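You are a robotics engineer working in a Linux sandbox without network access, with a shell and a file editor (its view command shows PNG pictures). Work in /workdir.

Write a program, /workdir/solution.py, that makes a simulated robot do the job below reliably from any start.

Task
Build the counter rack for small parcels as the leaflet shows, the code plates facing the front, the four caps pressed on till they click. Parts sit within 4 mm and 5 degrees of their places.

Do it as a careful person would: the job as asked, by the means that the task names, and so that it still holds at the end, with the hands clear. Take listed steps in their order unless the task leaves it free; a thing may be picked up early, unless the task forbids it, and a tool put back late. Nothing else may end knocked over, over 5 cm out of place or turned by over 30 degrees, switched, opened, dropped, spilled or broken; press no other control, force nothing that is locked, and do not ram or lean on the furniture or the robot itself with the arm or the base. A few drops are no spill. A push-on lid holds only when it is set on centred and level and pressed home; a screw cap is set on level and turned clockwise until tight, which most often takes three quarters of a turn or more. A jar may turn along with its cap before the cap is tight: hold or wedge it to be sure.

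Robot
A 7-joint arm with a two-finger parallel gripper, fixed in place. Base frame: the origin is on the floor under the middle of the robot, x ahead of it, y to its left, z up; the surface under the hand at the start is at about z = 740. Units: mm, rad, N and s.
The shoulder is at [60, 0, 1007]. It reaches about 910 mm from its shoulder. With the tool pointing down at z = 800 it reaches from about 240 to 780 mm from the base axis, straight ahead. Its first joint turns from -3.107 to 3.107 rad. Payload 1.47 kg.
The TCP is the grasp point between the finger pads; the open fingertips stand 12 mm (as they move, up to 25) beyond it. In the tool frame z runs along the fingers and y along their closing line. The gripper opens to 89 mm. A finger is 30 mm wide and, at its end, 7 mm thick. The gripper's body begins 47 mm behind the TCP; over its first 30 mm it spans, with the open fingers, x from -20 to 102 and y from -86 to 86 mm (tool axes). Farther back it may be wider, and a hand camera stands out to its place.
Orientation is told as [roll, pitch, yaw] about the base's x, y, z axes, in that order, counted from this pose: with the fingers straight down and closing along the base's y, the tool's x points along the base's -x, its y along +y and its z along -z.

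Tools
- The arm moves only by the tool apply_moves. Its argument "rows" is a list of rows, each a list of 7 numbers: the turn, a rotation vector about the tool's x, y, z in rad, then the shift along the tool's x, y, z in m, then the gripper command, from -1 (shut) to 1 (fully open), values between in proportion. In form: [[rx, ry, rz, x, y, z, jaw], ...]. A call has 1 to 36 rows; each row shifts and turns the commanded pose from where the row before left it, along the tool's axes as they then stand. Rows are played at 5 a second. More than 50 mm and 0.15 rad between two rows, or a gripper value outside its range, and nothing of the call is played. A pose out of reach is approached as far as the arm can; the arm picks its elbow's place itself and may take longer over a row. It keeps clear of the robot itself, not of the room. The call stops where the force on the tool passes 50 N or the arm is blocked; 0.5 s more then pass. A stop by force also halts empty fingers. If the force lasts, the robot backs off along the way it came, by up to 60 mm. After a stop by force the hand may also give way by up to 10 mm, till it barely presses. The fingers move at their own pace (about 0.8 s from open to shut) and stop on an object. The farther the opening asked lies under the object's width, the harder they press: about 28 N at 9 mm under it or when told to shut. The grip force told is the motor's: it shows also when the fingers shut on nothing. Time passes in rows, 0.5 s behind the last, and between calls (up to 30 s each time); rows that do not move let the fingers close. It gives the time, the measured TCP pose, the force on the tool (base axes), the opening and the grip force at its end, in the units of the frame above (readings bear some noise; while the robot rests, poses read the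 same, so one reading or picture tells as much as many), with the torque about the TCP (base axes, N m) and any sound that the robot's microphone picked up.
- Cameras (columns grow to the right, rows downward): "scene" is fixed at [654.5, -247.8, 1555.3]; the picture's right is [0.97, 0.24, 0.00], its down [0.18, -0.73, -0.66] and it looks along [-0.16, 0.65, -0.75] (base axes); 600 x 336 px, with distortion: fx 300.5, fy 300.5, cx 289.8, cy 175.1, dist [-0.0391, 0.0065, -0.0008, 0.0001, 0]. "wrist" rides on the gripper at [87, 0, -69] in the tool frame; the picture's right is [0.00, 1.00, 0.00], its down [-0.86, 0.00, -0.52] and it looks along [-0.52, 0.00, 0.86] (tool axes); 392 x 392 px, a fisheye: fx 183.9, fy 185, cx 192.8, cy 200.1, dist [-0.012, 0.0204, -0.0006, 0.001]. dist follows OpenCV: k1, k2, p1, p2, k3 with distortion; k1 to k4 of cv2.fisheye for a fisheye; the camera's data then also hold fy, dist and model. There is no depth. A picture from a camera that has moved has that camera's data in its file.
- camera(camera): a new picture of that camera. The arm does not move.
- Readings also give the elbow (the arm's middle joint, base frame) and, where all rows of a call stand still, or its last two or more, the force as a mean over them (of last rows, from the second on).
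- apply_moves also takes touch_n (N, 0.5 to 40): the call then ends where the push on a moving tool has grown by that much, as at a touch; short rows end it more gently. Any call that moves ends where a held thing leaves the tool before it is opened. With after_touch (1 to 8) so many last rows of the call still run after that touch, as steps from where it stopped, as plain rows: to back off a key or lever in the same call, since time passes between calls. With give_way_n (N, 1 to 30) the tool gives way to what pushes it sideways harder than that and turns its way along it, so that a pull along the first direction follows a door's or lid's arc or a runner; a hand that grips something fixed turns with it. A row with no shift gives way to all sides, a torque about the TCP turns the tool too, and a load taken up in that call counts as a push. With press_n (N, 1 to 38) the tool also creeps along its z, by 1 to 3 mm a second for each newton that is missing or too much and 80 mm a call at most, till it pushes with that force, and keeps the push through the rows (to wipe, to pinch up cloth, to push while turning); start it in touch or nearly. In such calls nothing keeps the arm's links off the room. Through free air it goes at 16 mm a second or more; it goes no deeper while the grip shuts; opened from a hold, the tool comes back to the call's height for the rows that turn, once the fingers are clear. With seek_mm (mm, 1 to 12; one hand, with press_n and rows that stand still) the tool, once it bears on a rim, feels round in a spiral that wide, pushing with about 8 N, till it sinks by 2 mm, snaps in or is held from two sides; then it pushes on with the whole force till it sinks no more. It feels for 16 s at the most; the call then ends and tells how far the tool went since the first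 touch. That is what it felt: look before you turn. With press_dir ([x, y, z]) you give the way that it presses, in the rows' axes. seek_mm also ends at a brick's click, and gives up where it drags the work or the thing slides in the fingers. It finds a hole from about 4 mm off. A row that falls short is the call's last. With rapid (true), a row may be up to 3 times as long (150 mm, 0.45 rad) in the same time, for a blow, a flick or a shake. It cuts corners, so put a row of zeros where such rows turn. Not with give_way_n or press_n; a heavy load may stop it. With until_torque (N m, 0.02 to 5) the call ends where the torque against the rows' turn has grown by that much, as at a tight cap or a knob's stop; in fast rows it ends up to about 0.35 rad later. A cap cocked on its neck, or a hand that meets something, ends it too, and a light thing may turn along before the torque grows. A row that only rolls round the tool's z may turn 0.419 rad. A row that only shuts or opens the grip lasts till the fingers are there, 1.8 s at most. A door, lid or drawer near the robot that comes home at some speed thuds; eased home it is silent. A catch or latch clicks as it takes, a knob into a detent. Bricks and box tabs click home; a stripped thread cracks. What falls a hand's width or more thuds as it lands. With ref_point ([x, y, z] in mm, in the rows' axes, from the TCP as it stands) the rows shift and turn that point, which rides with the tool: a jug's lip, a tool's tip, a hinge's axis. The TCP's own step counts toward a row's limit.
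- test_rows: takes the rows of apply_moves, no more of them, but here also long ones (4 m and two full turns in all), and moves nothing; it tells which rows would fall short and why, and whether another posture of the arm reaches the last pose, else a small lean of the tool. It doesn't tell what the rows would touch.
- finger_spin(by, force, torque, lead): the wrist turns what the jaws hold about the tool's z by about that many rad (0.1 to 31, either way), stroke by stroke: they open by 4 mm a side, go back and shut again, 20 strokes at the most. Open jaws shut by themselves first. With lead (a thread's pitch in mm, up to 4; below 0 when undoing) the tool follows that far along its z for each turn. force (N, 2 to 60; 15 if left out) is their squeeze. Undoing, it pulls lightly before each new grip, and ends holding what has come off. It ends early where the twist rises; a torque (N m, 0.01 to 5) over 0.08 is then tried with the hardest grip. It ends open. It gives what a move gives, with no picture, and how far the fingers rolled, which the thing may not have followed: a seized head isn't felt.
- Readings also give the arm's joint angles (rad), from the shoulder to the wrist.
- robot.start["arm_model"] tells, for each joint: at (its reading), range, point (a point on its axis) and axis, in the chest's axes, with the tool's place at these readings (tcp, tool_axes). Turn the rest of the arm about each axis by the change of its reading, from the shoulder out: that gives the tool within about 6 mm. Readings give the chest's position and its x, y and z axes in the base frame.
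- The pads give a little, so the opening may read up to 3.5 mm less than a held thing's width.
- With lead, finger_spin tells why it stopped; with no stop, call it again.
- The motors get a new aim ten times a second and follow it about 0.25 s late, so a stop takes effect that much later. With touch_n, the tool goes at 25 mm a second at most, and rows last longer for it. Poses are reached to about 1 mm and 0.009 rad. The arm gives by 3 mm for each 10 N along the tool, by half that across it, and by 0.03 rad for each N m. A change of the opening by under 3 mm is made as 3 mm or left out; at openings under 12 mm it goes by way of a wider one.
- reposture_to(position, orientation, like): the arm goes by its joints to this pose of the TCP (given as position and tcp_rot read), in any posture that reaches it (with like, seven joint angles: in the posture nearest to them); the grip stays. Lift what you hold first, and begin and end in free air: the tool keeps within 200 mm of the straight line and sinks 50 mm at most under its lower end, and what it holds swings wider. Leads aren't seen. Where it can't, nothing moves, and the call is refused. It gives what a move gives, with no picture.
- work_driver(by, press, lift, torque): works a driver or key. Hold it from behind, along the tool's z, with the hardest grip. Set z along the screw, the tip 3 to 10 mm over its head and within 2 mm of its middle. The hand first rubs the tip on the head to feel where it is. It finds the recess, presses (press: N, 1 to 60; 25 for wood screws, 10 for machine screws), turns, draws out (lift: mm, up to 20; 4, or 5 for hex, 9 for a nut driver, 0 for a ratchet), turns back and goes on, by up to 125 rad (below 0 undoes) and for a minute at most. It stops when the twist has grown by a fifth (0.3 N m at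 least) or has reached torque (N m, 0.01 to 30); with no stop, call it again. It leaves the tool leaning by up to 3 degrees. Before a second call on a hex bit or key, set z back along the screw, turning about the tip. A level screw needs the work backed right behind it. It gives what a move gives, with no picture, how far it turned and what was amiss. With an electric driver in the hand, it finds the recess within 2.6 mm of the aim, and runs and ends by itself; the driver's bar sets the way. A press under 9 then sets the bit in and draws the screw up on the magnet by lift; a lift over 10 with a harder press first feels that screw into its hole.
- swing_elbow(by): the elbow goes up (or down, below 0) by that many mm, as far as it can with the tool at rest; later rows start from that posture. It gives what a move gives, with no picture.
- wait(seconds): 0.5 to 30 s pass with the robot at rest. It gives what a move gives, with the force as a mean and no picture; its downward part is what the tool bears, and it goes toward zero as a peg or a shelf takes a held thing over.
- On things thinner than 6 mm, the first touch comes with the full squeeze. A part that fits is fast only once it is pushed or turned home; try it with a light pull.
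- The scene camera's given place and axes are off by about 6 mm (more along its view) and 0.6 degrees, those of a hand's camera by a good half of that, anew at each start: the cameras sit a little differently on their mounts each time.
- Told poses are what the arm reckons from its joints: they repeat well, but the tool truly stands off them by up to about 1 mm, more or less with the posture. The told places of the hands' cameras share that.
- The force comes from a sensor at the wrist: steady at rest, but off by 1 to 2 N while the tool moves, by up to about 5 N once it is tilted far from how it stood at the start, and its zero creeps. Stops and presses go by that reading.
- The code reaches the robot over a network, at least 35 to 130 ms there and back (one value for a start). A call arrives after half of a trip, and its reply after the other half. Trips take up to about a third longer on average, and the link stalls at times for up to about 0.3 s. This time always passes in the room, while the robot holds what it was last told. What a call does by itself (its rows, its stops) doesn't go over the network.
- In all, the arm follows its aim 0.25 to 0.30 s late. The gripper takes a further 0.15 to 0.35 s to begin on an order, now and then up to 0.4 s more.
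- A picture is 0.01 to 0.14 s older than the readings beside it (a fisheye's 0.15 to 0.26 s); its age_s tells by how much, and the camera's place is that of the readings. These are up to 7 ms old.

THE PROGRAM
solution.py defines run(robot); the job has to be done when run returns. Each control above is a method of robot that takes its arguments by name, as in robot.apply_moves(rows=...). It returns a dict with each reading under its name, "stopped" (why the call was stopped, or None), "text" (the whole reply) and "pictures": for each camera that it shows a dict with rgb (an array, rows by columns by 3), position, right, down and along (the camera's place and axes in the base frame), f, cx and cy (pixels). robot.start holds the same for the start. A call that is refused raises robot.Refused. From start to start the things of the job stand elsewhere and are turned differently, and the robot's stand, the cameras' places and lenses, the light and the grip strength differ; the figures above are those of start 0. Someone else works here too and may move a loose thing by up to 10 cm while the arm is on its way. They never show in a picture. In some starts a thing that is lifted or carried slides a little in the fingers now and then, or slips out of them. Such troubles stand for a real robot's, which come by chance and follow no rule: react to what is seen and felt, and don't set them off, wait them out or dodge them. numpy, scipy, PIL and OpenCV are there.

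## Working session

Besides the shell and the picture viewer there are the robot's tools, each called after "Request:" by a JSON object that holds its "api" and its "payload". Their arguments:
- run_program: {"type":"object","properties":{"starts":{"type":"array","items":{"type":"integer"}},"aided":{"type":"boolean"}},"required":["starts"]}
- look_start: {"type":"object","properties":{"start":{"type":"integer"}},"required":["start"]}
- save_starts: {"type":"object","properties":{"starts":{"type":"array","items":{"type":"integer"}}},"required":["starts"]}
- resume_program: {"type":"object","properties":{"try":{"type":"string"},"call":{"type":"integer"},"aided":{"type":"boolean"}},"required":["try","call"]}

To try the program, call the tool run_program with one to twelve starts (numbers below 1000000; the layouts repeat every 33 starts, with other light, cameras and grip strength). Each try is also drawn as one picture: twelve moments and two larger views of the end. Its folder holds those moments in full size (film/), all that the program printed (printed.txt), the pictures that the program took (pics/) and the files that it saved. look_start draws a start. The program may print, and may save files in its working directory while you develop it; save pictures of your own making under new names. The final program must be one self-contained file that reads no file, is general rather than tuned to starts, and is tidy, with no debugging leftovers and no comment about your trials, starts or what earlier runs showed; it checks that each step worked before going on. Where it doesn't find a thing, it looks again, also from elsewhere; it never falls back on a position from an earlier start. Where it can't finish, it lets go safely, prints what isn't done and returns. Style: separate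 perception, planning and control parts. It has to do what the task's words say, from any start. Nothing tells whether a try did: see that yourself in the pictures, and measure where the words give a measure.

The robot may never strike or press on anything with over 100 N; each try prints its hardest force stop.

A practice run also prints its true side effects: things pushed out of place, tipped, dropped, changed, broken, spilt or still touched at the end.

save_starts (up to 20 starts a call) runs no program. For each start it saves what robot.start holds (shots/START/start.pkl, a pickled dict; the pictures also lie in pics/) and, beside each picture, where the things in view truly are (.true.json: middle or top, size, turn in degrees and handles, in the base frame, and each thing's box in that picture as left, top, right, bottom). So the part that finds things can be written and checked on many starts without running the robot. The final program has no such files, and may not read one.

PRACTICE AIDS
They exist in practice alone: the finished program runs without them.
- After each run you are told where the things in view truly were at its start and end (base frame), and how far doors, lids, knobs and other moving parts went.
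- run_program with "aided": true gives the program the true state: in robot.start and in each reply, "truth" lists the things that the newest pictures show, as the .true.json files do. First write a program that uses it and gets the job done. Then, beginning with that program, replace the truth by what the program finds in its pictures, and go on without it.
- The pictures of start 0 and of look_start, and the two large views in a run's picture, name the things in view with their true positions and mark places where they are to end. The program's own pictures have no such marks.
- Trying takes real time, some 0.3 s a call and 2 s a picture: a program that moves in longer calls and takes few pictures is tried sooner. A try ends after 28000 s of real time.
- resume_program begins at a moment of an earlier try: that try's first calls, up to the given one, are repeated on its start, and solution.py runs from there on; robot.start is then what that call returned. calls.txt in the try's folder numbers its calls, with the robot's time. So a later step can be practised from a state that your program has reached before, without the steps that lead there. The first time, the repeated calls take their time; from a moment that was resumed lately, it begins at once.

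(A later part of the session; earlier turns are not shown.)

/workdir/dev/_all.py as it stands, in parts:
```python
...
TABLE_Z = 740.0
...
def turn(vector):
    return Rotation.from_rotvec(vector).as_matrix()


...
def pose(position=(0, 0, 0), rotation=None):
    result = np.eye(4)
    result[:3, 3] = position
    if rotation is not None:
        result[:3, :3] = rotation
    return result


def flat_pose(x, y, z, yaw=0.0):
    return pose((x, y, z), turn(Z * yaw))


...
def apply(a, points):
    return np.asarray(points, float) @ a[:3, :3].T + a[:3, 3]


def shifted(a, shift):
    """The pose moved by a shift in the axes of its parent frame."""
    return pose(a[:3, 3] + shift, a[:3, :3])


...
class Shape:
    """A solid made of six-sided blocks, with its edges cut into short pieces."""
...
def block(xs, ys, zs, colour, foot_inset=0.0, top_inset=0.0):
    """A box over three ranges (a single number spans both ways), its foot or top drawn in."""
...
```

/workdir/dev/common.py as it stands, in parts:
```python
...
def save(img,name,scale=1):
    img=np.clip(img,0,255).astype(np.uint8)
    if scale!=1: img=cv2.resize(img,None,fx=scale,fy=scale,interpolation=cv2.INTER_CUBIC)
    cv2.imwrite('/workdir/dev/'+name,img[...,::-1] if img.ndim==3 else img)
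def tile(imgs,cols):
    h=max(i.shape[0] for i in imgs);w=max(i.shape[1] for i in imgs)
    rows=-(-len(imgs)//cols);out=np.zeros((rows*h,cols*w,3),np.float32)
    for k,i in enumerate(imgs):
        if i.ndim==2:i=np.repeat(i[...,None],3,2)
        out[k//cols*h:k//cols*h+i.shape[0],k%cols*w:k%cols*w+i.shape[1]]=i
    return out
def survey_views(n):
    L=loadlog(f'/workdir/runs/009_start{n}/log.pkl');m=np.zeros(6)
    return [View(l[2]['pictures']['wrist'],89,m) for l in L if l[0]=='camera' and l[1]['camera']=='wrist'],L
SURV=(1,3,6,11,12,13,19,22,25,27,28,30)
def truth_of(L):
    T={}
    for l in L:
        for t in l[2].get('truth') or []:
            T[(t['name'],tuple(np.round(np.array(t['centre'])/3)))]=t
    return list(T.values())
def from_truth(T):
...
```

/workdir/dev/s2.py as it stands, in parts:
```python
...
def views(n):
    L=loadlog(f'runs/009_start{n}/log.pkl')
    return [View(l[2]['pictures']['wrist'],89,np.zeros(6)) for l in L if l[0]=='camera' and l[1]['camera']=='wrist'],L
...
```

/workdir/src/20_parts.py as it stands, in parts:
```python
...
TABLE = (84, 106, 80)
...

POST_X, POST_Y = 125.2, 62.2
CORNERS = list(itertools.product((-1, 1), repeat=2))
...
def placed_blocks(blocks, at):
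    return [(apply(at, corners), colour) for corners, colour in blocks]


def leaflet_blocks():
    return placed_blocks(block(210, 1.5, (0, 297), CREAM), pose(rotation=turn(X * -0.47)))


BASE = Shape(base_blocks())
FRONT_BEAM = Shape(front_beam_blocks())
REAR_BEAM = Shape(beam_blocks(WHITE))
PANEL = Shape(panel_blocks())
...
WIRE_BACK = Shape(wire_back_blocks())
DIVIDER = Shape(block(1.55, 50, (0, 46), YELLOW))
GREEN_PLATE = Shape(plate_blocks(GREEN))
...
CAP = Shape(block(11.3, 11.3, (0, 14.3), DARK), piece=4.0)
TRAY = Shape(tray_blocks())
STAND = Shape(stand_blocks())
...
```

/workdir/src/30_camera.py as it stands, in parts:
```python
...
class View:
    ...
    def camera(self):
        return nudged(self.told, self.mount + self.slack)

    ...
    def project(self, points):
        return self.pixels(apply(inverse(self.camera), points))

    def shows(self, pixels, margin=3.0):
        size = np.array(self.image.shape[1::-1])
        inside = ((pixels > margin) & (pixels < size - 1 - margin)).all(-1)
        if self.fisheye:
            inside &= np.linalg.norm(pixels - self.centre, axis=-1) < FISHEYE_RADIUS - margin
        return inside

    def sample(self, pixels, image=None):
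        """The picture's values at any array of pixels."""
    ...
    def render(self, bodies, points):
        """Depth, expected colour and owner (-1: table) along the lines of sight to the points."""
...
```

View /workdir/dev/a.png

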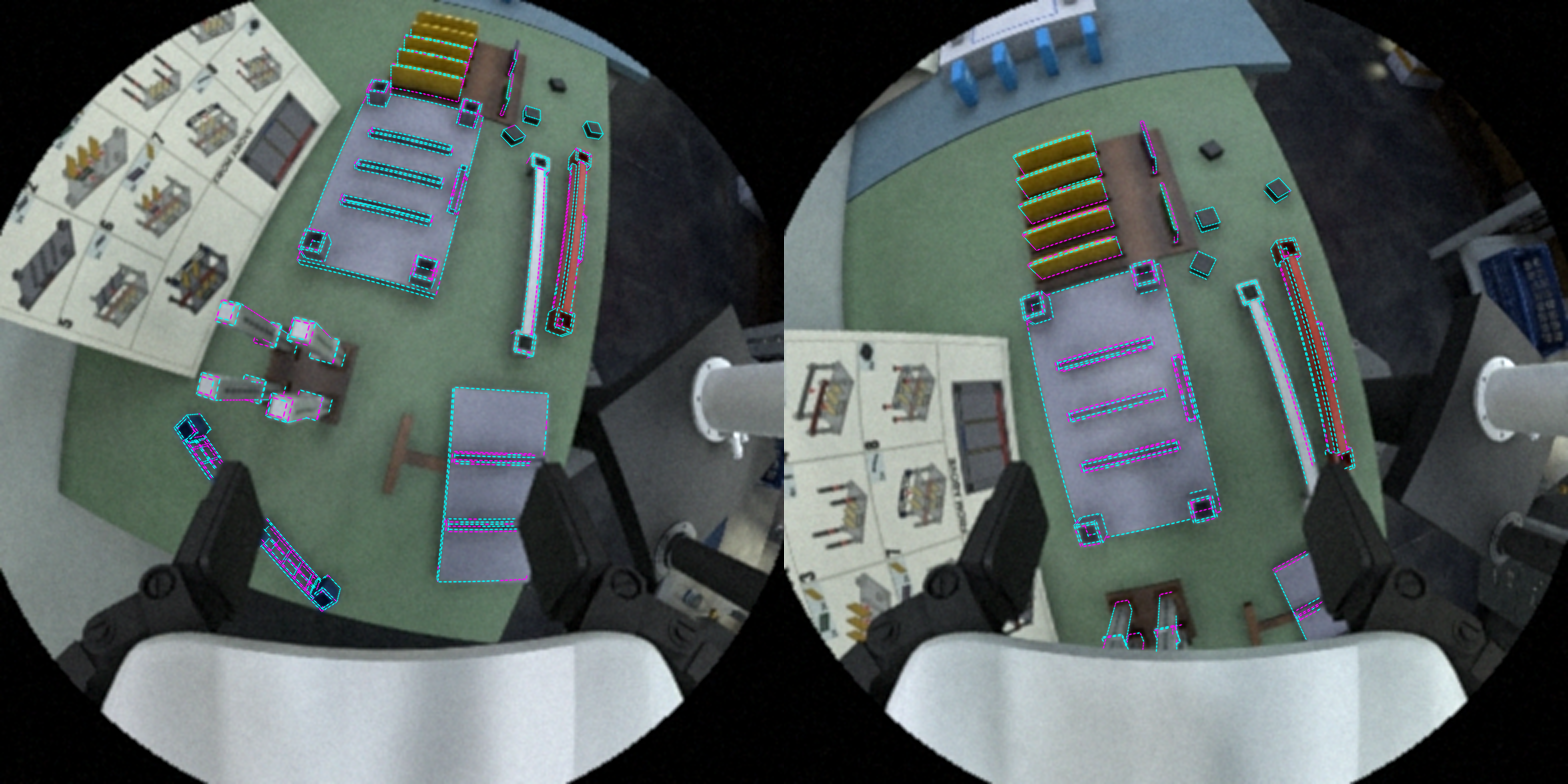

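```bash
cd /workdir; cat > dev/s4.py <<'EOF'
exec(open('/workdir/dev/common.py').read())
V,L=survey_views(3)
REF=np.array([92,106,86.])
def norm(v):
    im=v.image;G=im[...,1];tab=(G>1.1*im[...,0])&(G>1.1*im[...,2])&(G>50)
    return im*REF/np.median(im[tab],0)
a=norm(V[2]);b=norm(V[1]);c=norm(V[3])
for name,im,(x,y) in(('tray',a,(178,90)),('tray',a,(180,110)),('cream',a,(90,170)),('cream',a,(30,220)),('stand',b,(163,185)),('rest',b,(200,225)),('green',a,(193,107)),('ytop',a,(135,72)),('white',a,(250,190)),('red',a,(265,170)),('posttop',b,(114,156)),('postside',b,(130,164)),('wall',b,(30,260)),('bluetable',c,(100,70)),('floor',c,(250,100)),('purple',c,(141,195)),('green',c,(176,230)),('hand',c,(190,350))):
    print(name,im[y-1:y+2,x-1:x+2].mean((0,1)).round())
EOF
python dev/s4.py
```

```text
tray [93. 79. 72.]
tray [100.  84.  75.]
cream [185. 182. 165.]
cream [185. 182. 163.]
stand [68. 58. 53.]
rest [99. 78. 66.]
green [ 75. 103.  80.]
ytop [124.  98.  27.]
white [161. 162. 161.]
red [137.  50.  41.]
posttop [181. 175. 176.]
postside [71. 72. 68.]
wall [126. 127. 119.]
bluetable [100. 117. 131.]
floor [30. 30. 32.]
purple [69. 57. 71.]
green [63. 75. 61.]
hand [170. 168. 160.]
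```

```bash
cd /workdir; python - <<'EOF'
import re
s=open('src/20_parts.py').read()
old=s[s.index('TABLE = '):s.index('POST_X, POST_Y')]
new='''TABLE = (92, 106, 86)
LILAC = (118, 116, 128)
RED = (137, 52, 43)
WHITE = (160, 160, 160)
STEEL = (165, 163, 160)
BLUE = (38, 56, 86)
YELLOW = (145, 112, 28)
GREEN = (66, 115, 80)
PURPLE = (78, 52, 95)
BROWN = (95, 79, 70)
CREAM = (185, 182, 164)
DARK = (54, 55, 55)

'''
s=s.replace(old,new)
s=s.replace('DIVIDER = Shape(block(1.55, 50, (0, 46), YELLOW))','DIVIDER = Shape(block(1.55, 50, (0, 46), YELLOW))')
s=s.replace('''def leaflet_blocks():
    return placed_blocks(block(210, 1.5, (0, 297), CREAM), pose(rotation=turn(X * -0.47)))
''','''def leaflet_blocks():
    return placed_blocks(block(210, 1.5, (0, 297), CREAM), pose(rotation=turn(X * -0.47)))


def loaded_blocks(holder, part, places):
    return holder + [b for at in places for b in placed_blocks(part, at)]
''')
open('src/20_parts.py','w').write(s)
EOF
cat > src/40_search.py <<'EOF'
# ======================================================================================
# Perception: the search for things on the table by their colour and outline
# ======================================================================================

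PALETTE = (TABLE, LILAC, WHITE, RED, BLUE, YELLOW, GREEN, PURPLE, BROWN, CREAM, DARK)
MAP_CORNER, MAP_SIZE = np.array([-150.0, -750.0]), np.array([1200.0, 1800.0])


def colour_shares(image):
    """How much each pixel looks like each colour of the palette, with the table as the grey card."""
    green = (image[..., 1] > 1.1 * image[..., ::2].max(-1)) & (image[..., 1] > 45)
    if green.sum() > 2000:
        image = image * np.array(TABLE, np.float32) / np.median(image[green], axis=0)
    palette = np.array(PALETTE, np.float32)
    square, along = (image ** 2).sum(-1, keepdims=True), image @ palette.T
    darkest = np.where([colour in (RED, BLUE, YELLOW, BROWN, DARK) for colour in PALETTE], 0.45, 0.7)
    scale = np.clip(along / (palette ** 2).sum(1), darkest.astype(np.float32), 1.25)
    miss = (square - 2 * scale * along + scale ** 2 * (palette ** 2).sum(1)) / (square + 900)
    likeness = (1 + miss / 0.05 ** 2) ** -3
    return likeness / (likeness.sum(-1, keepdims=True) + 1e-3)


class TopMap:
    """Several views laid out as the table seen from above."""

    CELL = 4.0

    def __init__(self, views, table=None):
        self.views = views
        columns, rows = (np.arange(0, size, self.CELL) for size in MAP_SIZE)
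        self.grid = np.stack(np.meshgrid(columns, rows, [0.0]), -1)[:, :, 0] + np.r_[MAP_CORNER, 0]
        self.shares = [colour_shares(view.image) for view in views]
        self.weights = [self.weight_of(view) for view in views]
        self.table = self.find_table() if table is None else table

    def weight_of(self, view):
        points = self.grid[::3, ::3] + Z * (TABLE_Z + 15)
        hidden = view.render([view.hand], points.reshape(-1, 3))[2].reshape(points.shape[:2]) >= 0
        clear = cv2.erode((view.shows(view.project(points)) & ~hidden).astype(np.float32), np.ones((3, 3)))
        weight = clear * (400 / np.linalg.norm(points - view.camera[:3, 3], axis=-1)) ** 4
        return cv2.resize(weight.astype(np.float32), self.grid.shape[1::-1])

    def layer(self, colours, heights):
        """The share of these colours over each cell, as a mean over the heights and the views."""
        total = np.zeros(self.grid.shape[:2], np.float32)
        for view, shares, weight in zip(self.views, self.shares, self.weights):
            image, seen = shares[..., [PALETTE.index(c) for c in colours]].sum(-1), weight > 0
            for height in heights:
                total[seen] += weight[seen] * view.sample(view.project(self.grid[seen] + Z * height), image)
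        return total / (len(heights) * (sum(self.weights) + 0.01))

    def find_table(self):
        green = cv2.morphologyEx((self.layer([TABLE], [TABLE_Z]) > 0.5).astype(np.uint8), cv2.MORPH_OPEN, np.ones((3, 3)))
        _, labels, stats, _ = cv2.connectedComponentsWithStats(cv2.dilate(green, np.ones((9, 9))))
        table = np.zeros_like(green)
        if len(stats) > 1:
            cells = cv2.findNonZero(green * (labels == 1 + stats[1:, cv2.CC_STAT_AREA].argmax()))
            cv2.fillConvexPoly(table, cv2.boxPoints(cv2.minAreaRect(cells)).astype(np.int32), 1)
        return table

    def template(self, corners, rim):
        """A kernel that is positive on the blocks' footprint and negative on a rim round it."""
        half = int(np.linalg.norm(corners[..., :2], axis=-1).max() / self.CELL) + 5
        fine = np.zeros((4 * (2 * half + 1),) * 2, np.uint8)
        for points in corners:
            pixels = np.rint(points[:, :2] * 4 / self.CELL + 4 * half + 1.5).astype(np.int32)
            cv2.fillConvexPoly(fine, cv2.convexHull(pixels), 1)
        inside = cv2.resize(fine.astype(np.float32), None, fx=0.25, fy=0.25, interpolation=cv2.INTER_AREA)
        ring = cv2.dilate(inside, np.ones((9, 9))) - cv2.dilate(inside, np.ones((3, 3)))
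        return inside / inside.sum() - rim * ring / ring.sum()

    def candidates(self, shape, colours, rest, count, rim=1.0):
        """The likeliest (score, pose) of the shape, lying as in `rest` at any place and turn."""
        corners = apply(rest, shape.corners)
        low, high = corners[..., 2].min(), corners[..., 2].max()
        layer = self.layer(colours, low + (high - low) * np.array([0.15, 0.5, 0.85])) * self.table
        radius = np.linalg.norm(corners[..., :2], axis=-1).max()
        centred = np.abs(corners[..., :2].max((0, 1)) + corners[..., :2].min((0, 1))).max() < 12
        yaws = np.arange(0, np.pi if centred else 2 * np.pi, min(0.26, 8 / radius))
        scores = np.array([cv2.filter2D(layer, -1, self.template(corners @ turn(Z * yaw).T, rim),
                                        borderType=cv2.BORDER_CONSTANT) for yaw in yaws])
        best, found = scores.max(0), []
        while len(found) < count and best.max() > 0.1:
            row, column = np.unravel_index(best.argmax(), best.shape)
            x, y, _ = self.grid[row, column]
            found.append((best[row, column], flat_pose(x, y, 0, yaws[scores[:, row, column].argmax()]) @ rest))
            cv2.circle(best, (int(column), int(row)), int(np.clip(0.3 * radius, 20, 40) / self.CELL), 0, -1)
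        return found


EOF
cat > dev/s5.py <<'EOF'
exec(open('/workdir/dev/common.py').read())
out=[]
UP=flat_pose(0,0,TABLE_Z)
for n in SURV:
    V,L=survey_views(n);B=from_truth(truth_of(L));t=time.time()
    M=TopMap(V)
    sh=np.stack([M.layer([c],[755]) for c in PALETTE],-1)
    show=np.array([(0,90,0),(170,140,255),(255,255,255),(255,0,0),(0,80,255),(255,255,0),(0,255,0),(200,0,200),(160,90,30),(255,220,160),(90,90,90)],float)
    img=(sh@show)*(0.4+0.6*M.table[...,None]);out.append(np.rot90(img.transpose(1,0,2),2))
    line=f'{n}: '
    for name,shape,cols,rest in(('rack base',BASE,[LILAC],UP),('shelf panel',PANEL,[LILAC],shifted(UP,Z*10)),('front beam',FRONT_BEAM,[RED],UP),('rear beam',REAR_BEAM,[WHITE],UP),('wire back',WIRE_BACK,[BLUE],UP),('post cap',CAP,[DARK],UP),('tray',TRAY,[BROWN,YELLOW],UP),('stand',STAND,[BROWN],UP)):
        C=M.candidates(shape,cols,rest,8 if shape is CAP else 3)
        T=[b.pose for b in B if b.name==name]
        if name=='stand':T=[np.mean([b.pose for b in B if b.name=='rack post'],0)]
        line+=name[-5:]+' '+' '.join(f"{s:.2f}"+('*' if T and min(np.linalg.norm(p[:2,3]-q[:2,3]) for q in T)<13 else '') for s,p in C)+' | '
    print(line,round(time.time()-t,1))
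save(tile(out,4),'a.png')
EOF
python dev/s5.py
```

```text
1:  base 0.68* 0.48 0.46 | panel 0.79* 0.54 0.53 |  beam 0.51* 0.42 0.42 |  beam 0.63* 0.52 0.52 |  back 0.51* 0.37 0.35 | t cap 0.78 0.77 0.75 0.73 0.54 0.47 0.47 0.41 | tray 0.64 0.64 0.63 | stand 0.53 0.45 0.43 |  3.2
3:  base 0.66* 0.46 0.46 | panel 0.73* 0.50 0.48 |  beam 0.56* 0.48 0.46 |  beam 0.59* 0.49 0.48 |  back 0.49* 0.33 0.30 | t cap 0.85* 0.83* 0.81 0.78* 0.58 0.55 0.54 0.52 | tray 0.74 0.74 0.73 | stand 0.54 0.49 0.45* |  3.1
6:  base 0.60* 0.43 0.41 | panel 0.72* 0.50 0.47 |  beam 0.49* 0.42 0.41 |  beam 0.63* 0.52 0.50 |  back 0.46* 0.27 0.23 | t cap 0.80 0.78 0.77 0.75 0.73 0.55 0.53 0.51 | tray 0.73 0.73 0.73 | stand 0.54 0.51 0.47* |  3.1
11:  base 0.68* 0.49 0.48 | panel 0.78* 0.53 0.53 |  beam 0.37* 0.31 0.30 |  beam 0.55* 0.44 0.44 |  back 0.60* 0.44 0.41 | t cap 0.71 0.68 0.63 0.62 0.56 0.53 0.51 0.42 | tray 0.70 0.70 0.70 | stand 0.55 0.46 0.45 |  3.2
12:  base 0.68* 0.48 0.46 | panel 0.75* 0.54 0.49 |  beam 0.52* 0.43 0.43 |  beam 0.67* 0.55 0.55 |  back 0.46* 0.35 0.31 | t cap 0.84 0.79 0.79 0.79 0.69 0.59 0.54 0.54 | tray 0.72 0.72 0.71 | stand 0.58 0.51 0.44 |  3.0
13:  base 0.64* 0.46 0.45 | panel 0.79* 0.54 0.52 |  beam 0.54* 0.45 0.45 |  beam 0.63* 0.53 0.50 |  back 0.48* 0.33 0.32 | t cap 0.79* 0.78 0.76 0.68 0.57 0.50 0.48 0.47 | tray 0.69 0.69 0.68 | stand 0.57 0.49 0.44 |  3.0
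19:  base 0.62* 0.46 0.45 | panel 0.71* 0.51 0.49 |  beam 0.49* 0.44 0.42 |  beam 0.54* 0.45 0.43 |  back 0.40* 0.23 0.23 | t cap 0.83 0.82 0.80 0.76 0.71 0.68 0.65 0.65 | tray 0.74 0.74 0.74 | stand 0.49 0.46 0.41 |  2.8
22:  base 0.64* 0.46 0.45 | panel 0.69* 0.52 0.48 |  beam 0.51* 0.44 0.43 |  beam 0.57* 0.48 0.47 |  back 0.59* 0.45 0.41 | t cap 0.81 0.79 0.78 0.76 0.58 0.56 0.47 0.46 | tray 0.67 0.67 0.67 | stand 0.56 0.50 0.45* |  2.7
25:  base 0.58* 0.41 0.40 | panel 0.70* 0.50 0.48 |  beam 0.47* 0.39 0.38 |  beam 0.57* 0.48 0.47 |  back 0.52* 0.38 0.35 | t cap 0.84 0.83 0.82 0.79 0.52 0.49 0.47 0.46 | tray 0.70 0.69 0.68 | stand 0.54 0.48 0.44 |  3.0
27:  base 0.58* 0.41 0.41 | panel 0.68* 0.49 0.42 |  beam 0.58* 0.50 0.49 |  beam 0.64* 0.54 0.52 |  back 0.19* 0.14 0.11 | t cap 0.75* 0.74 0.71* 0.68 0.60 0.54 0.53 0.51 | tray 0.72 0.72 0.72 | stand 0.58 0.49 0.47 |  2.9
28:  base 0.65* 0.46 0.46 | panel 0.76* 0.51 0.47 |  beam 0.38* 0.29 0.28 |  beam 0.64* 0.56 0.53 |  back 0.37* 0.25 0.21 | t cap 0.84* 0.83 0.82 0.79* 0.61 0.56 0.56 0.49 | tray 0.75 0.75 0.74 | stand 0.52 0.49 0.42 |  2.9
30:  base 0.61* 0.46 0.43 | panel 0.74* 0.49 0.48 |  beam 0.60* 0.51 0.50 |  beam 0.66* 0.54 0.53 |  back 0.52* 0.34 0.31 | t cap 0.80* 0.77* 0.75* 0.71 0.69* 0.53 0.53 0.52 | tray 0.72 0.72 0.72 | stand 0.55 0.47 0.46 |  3.1
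```

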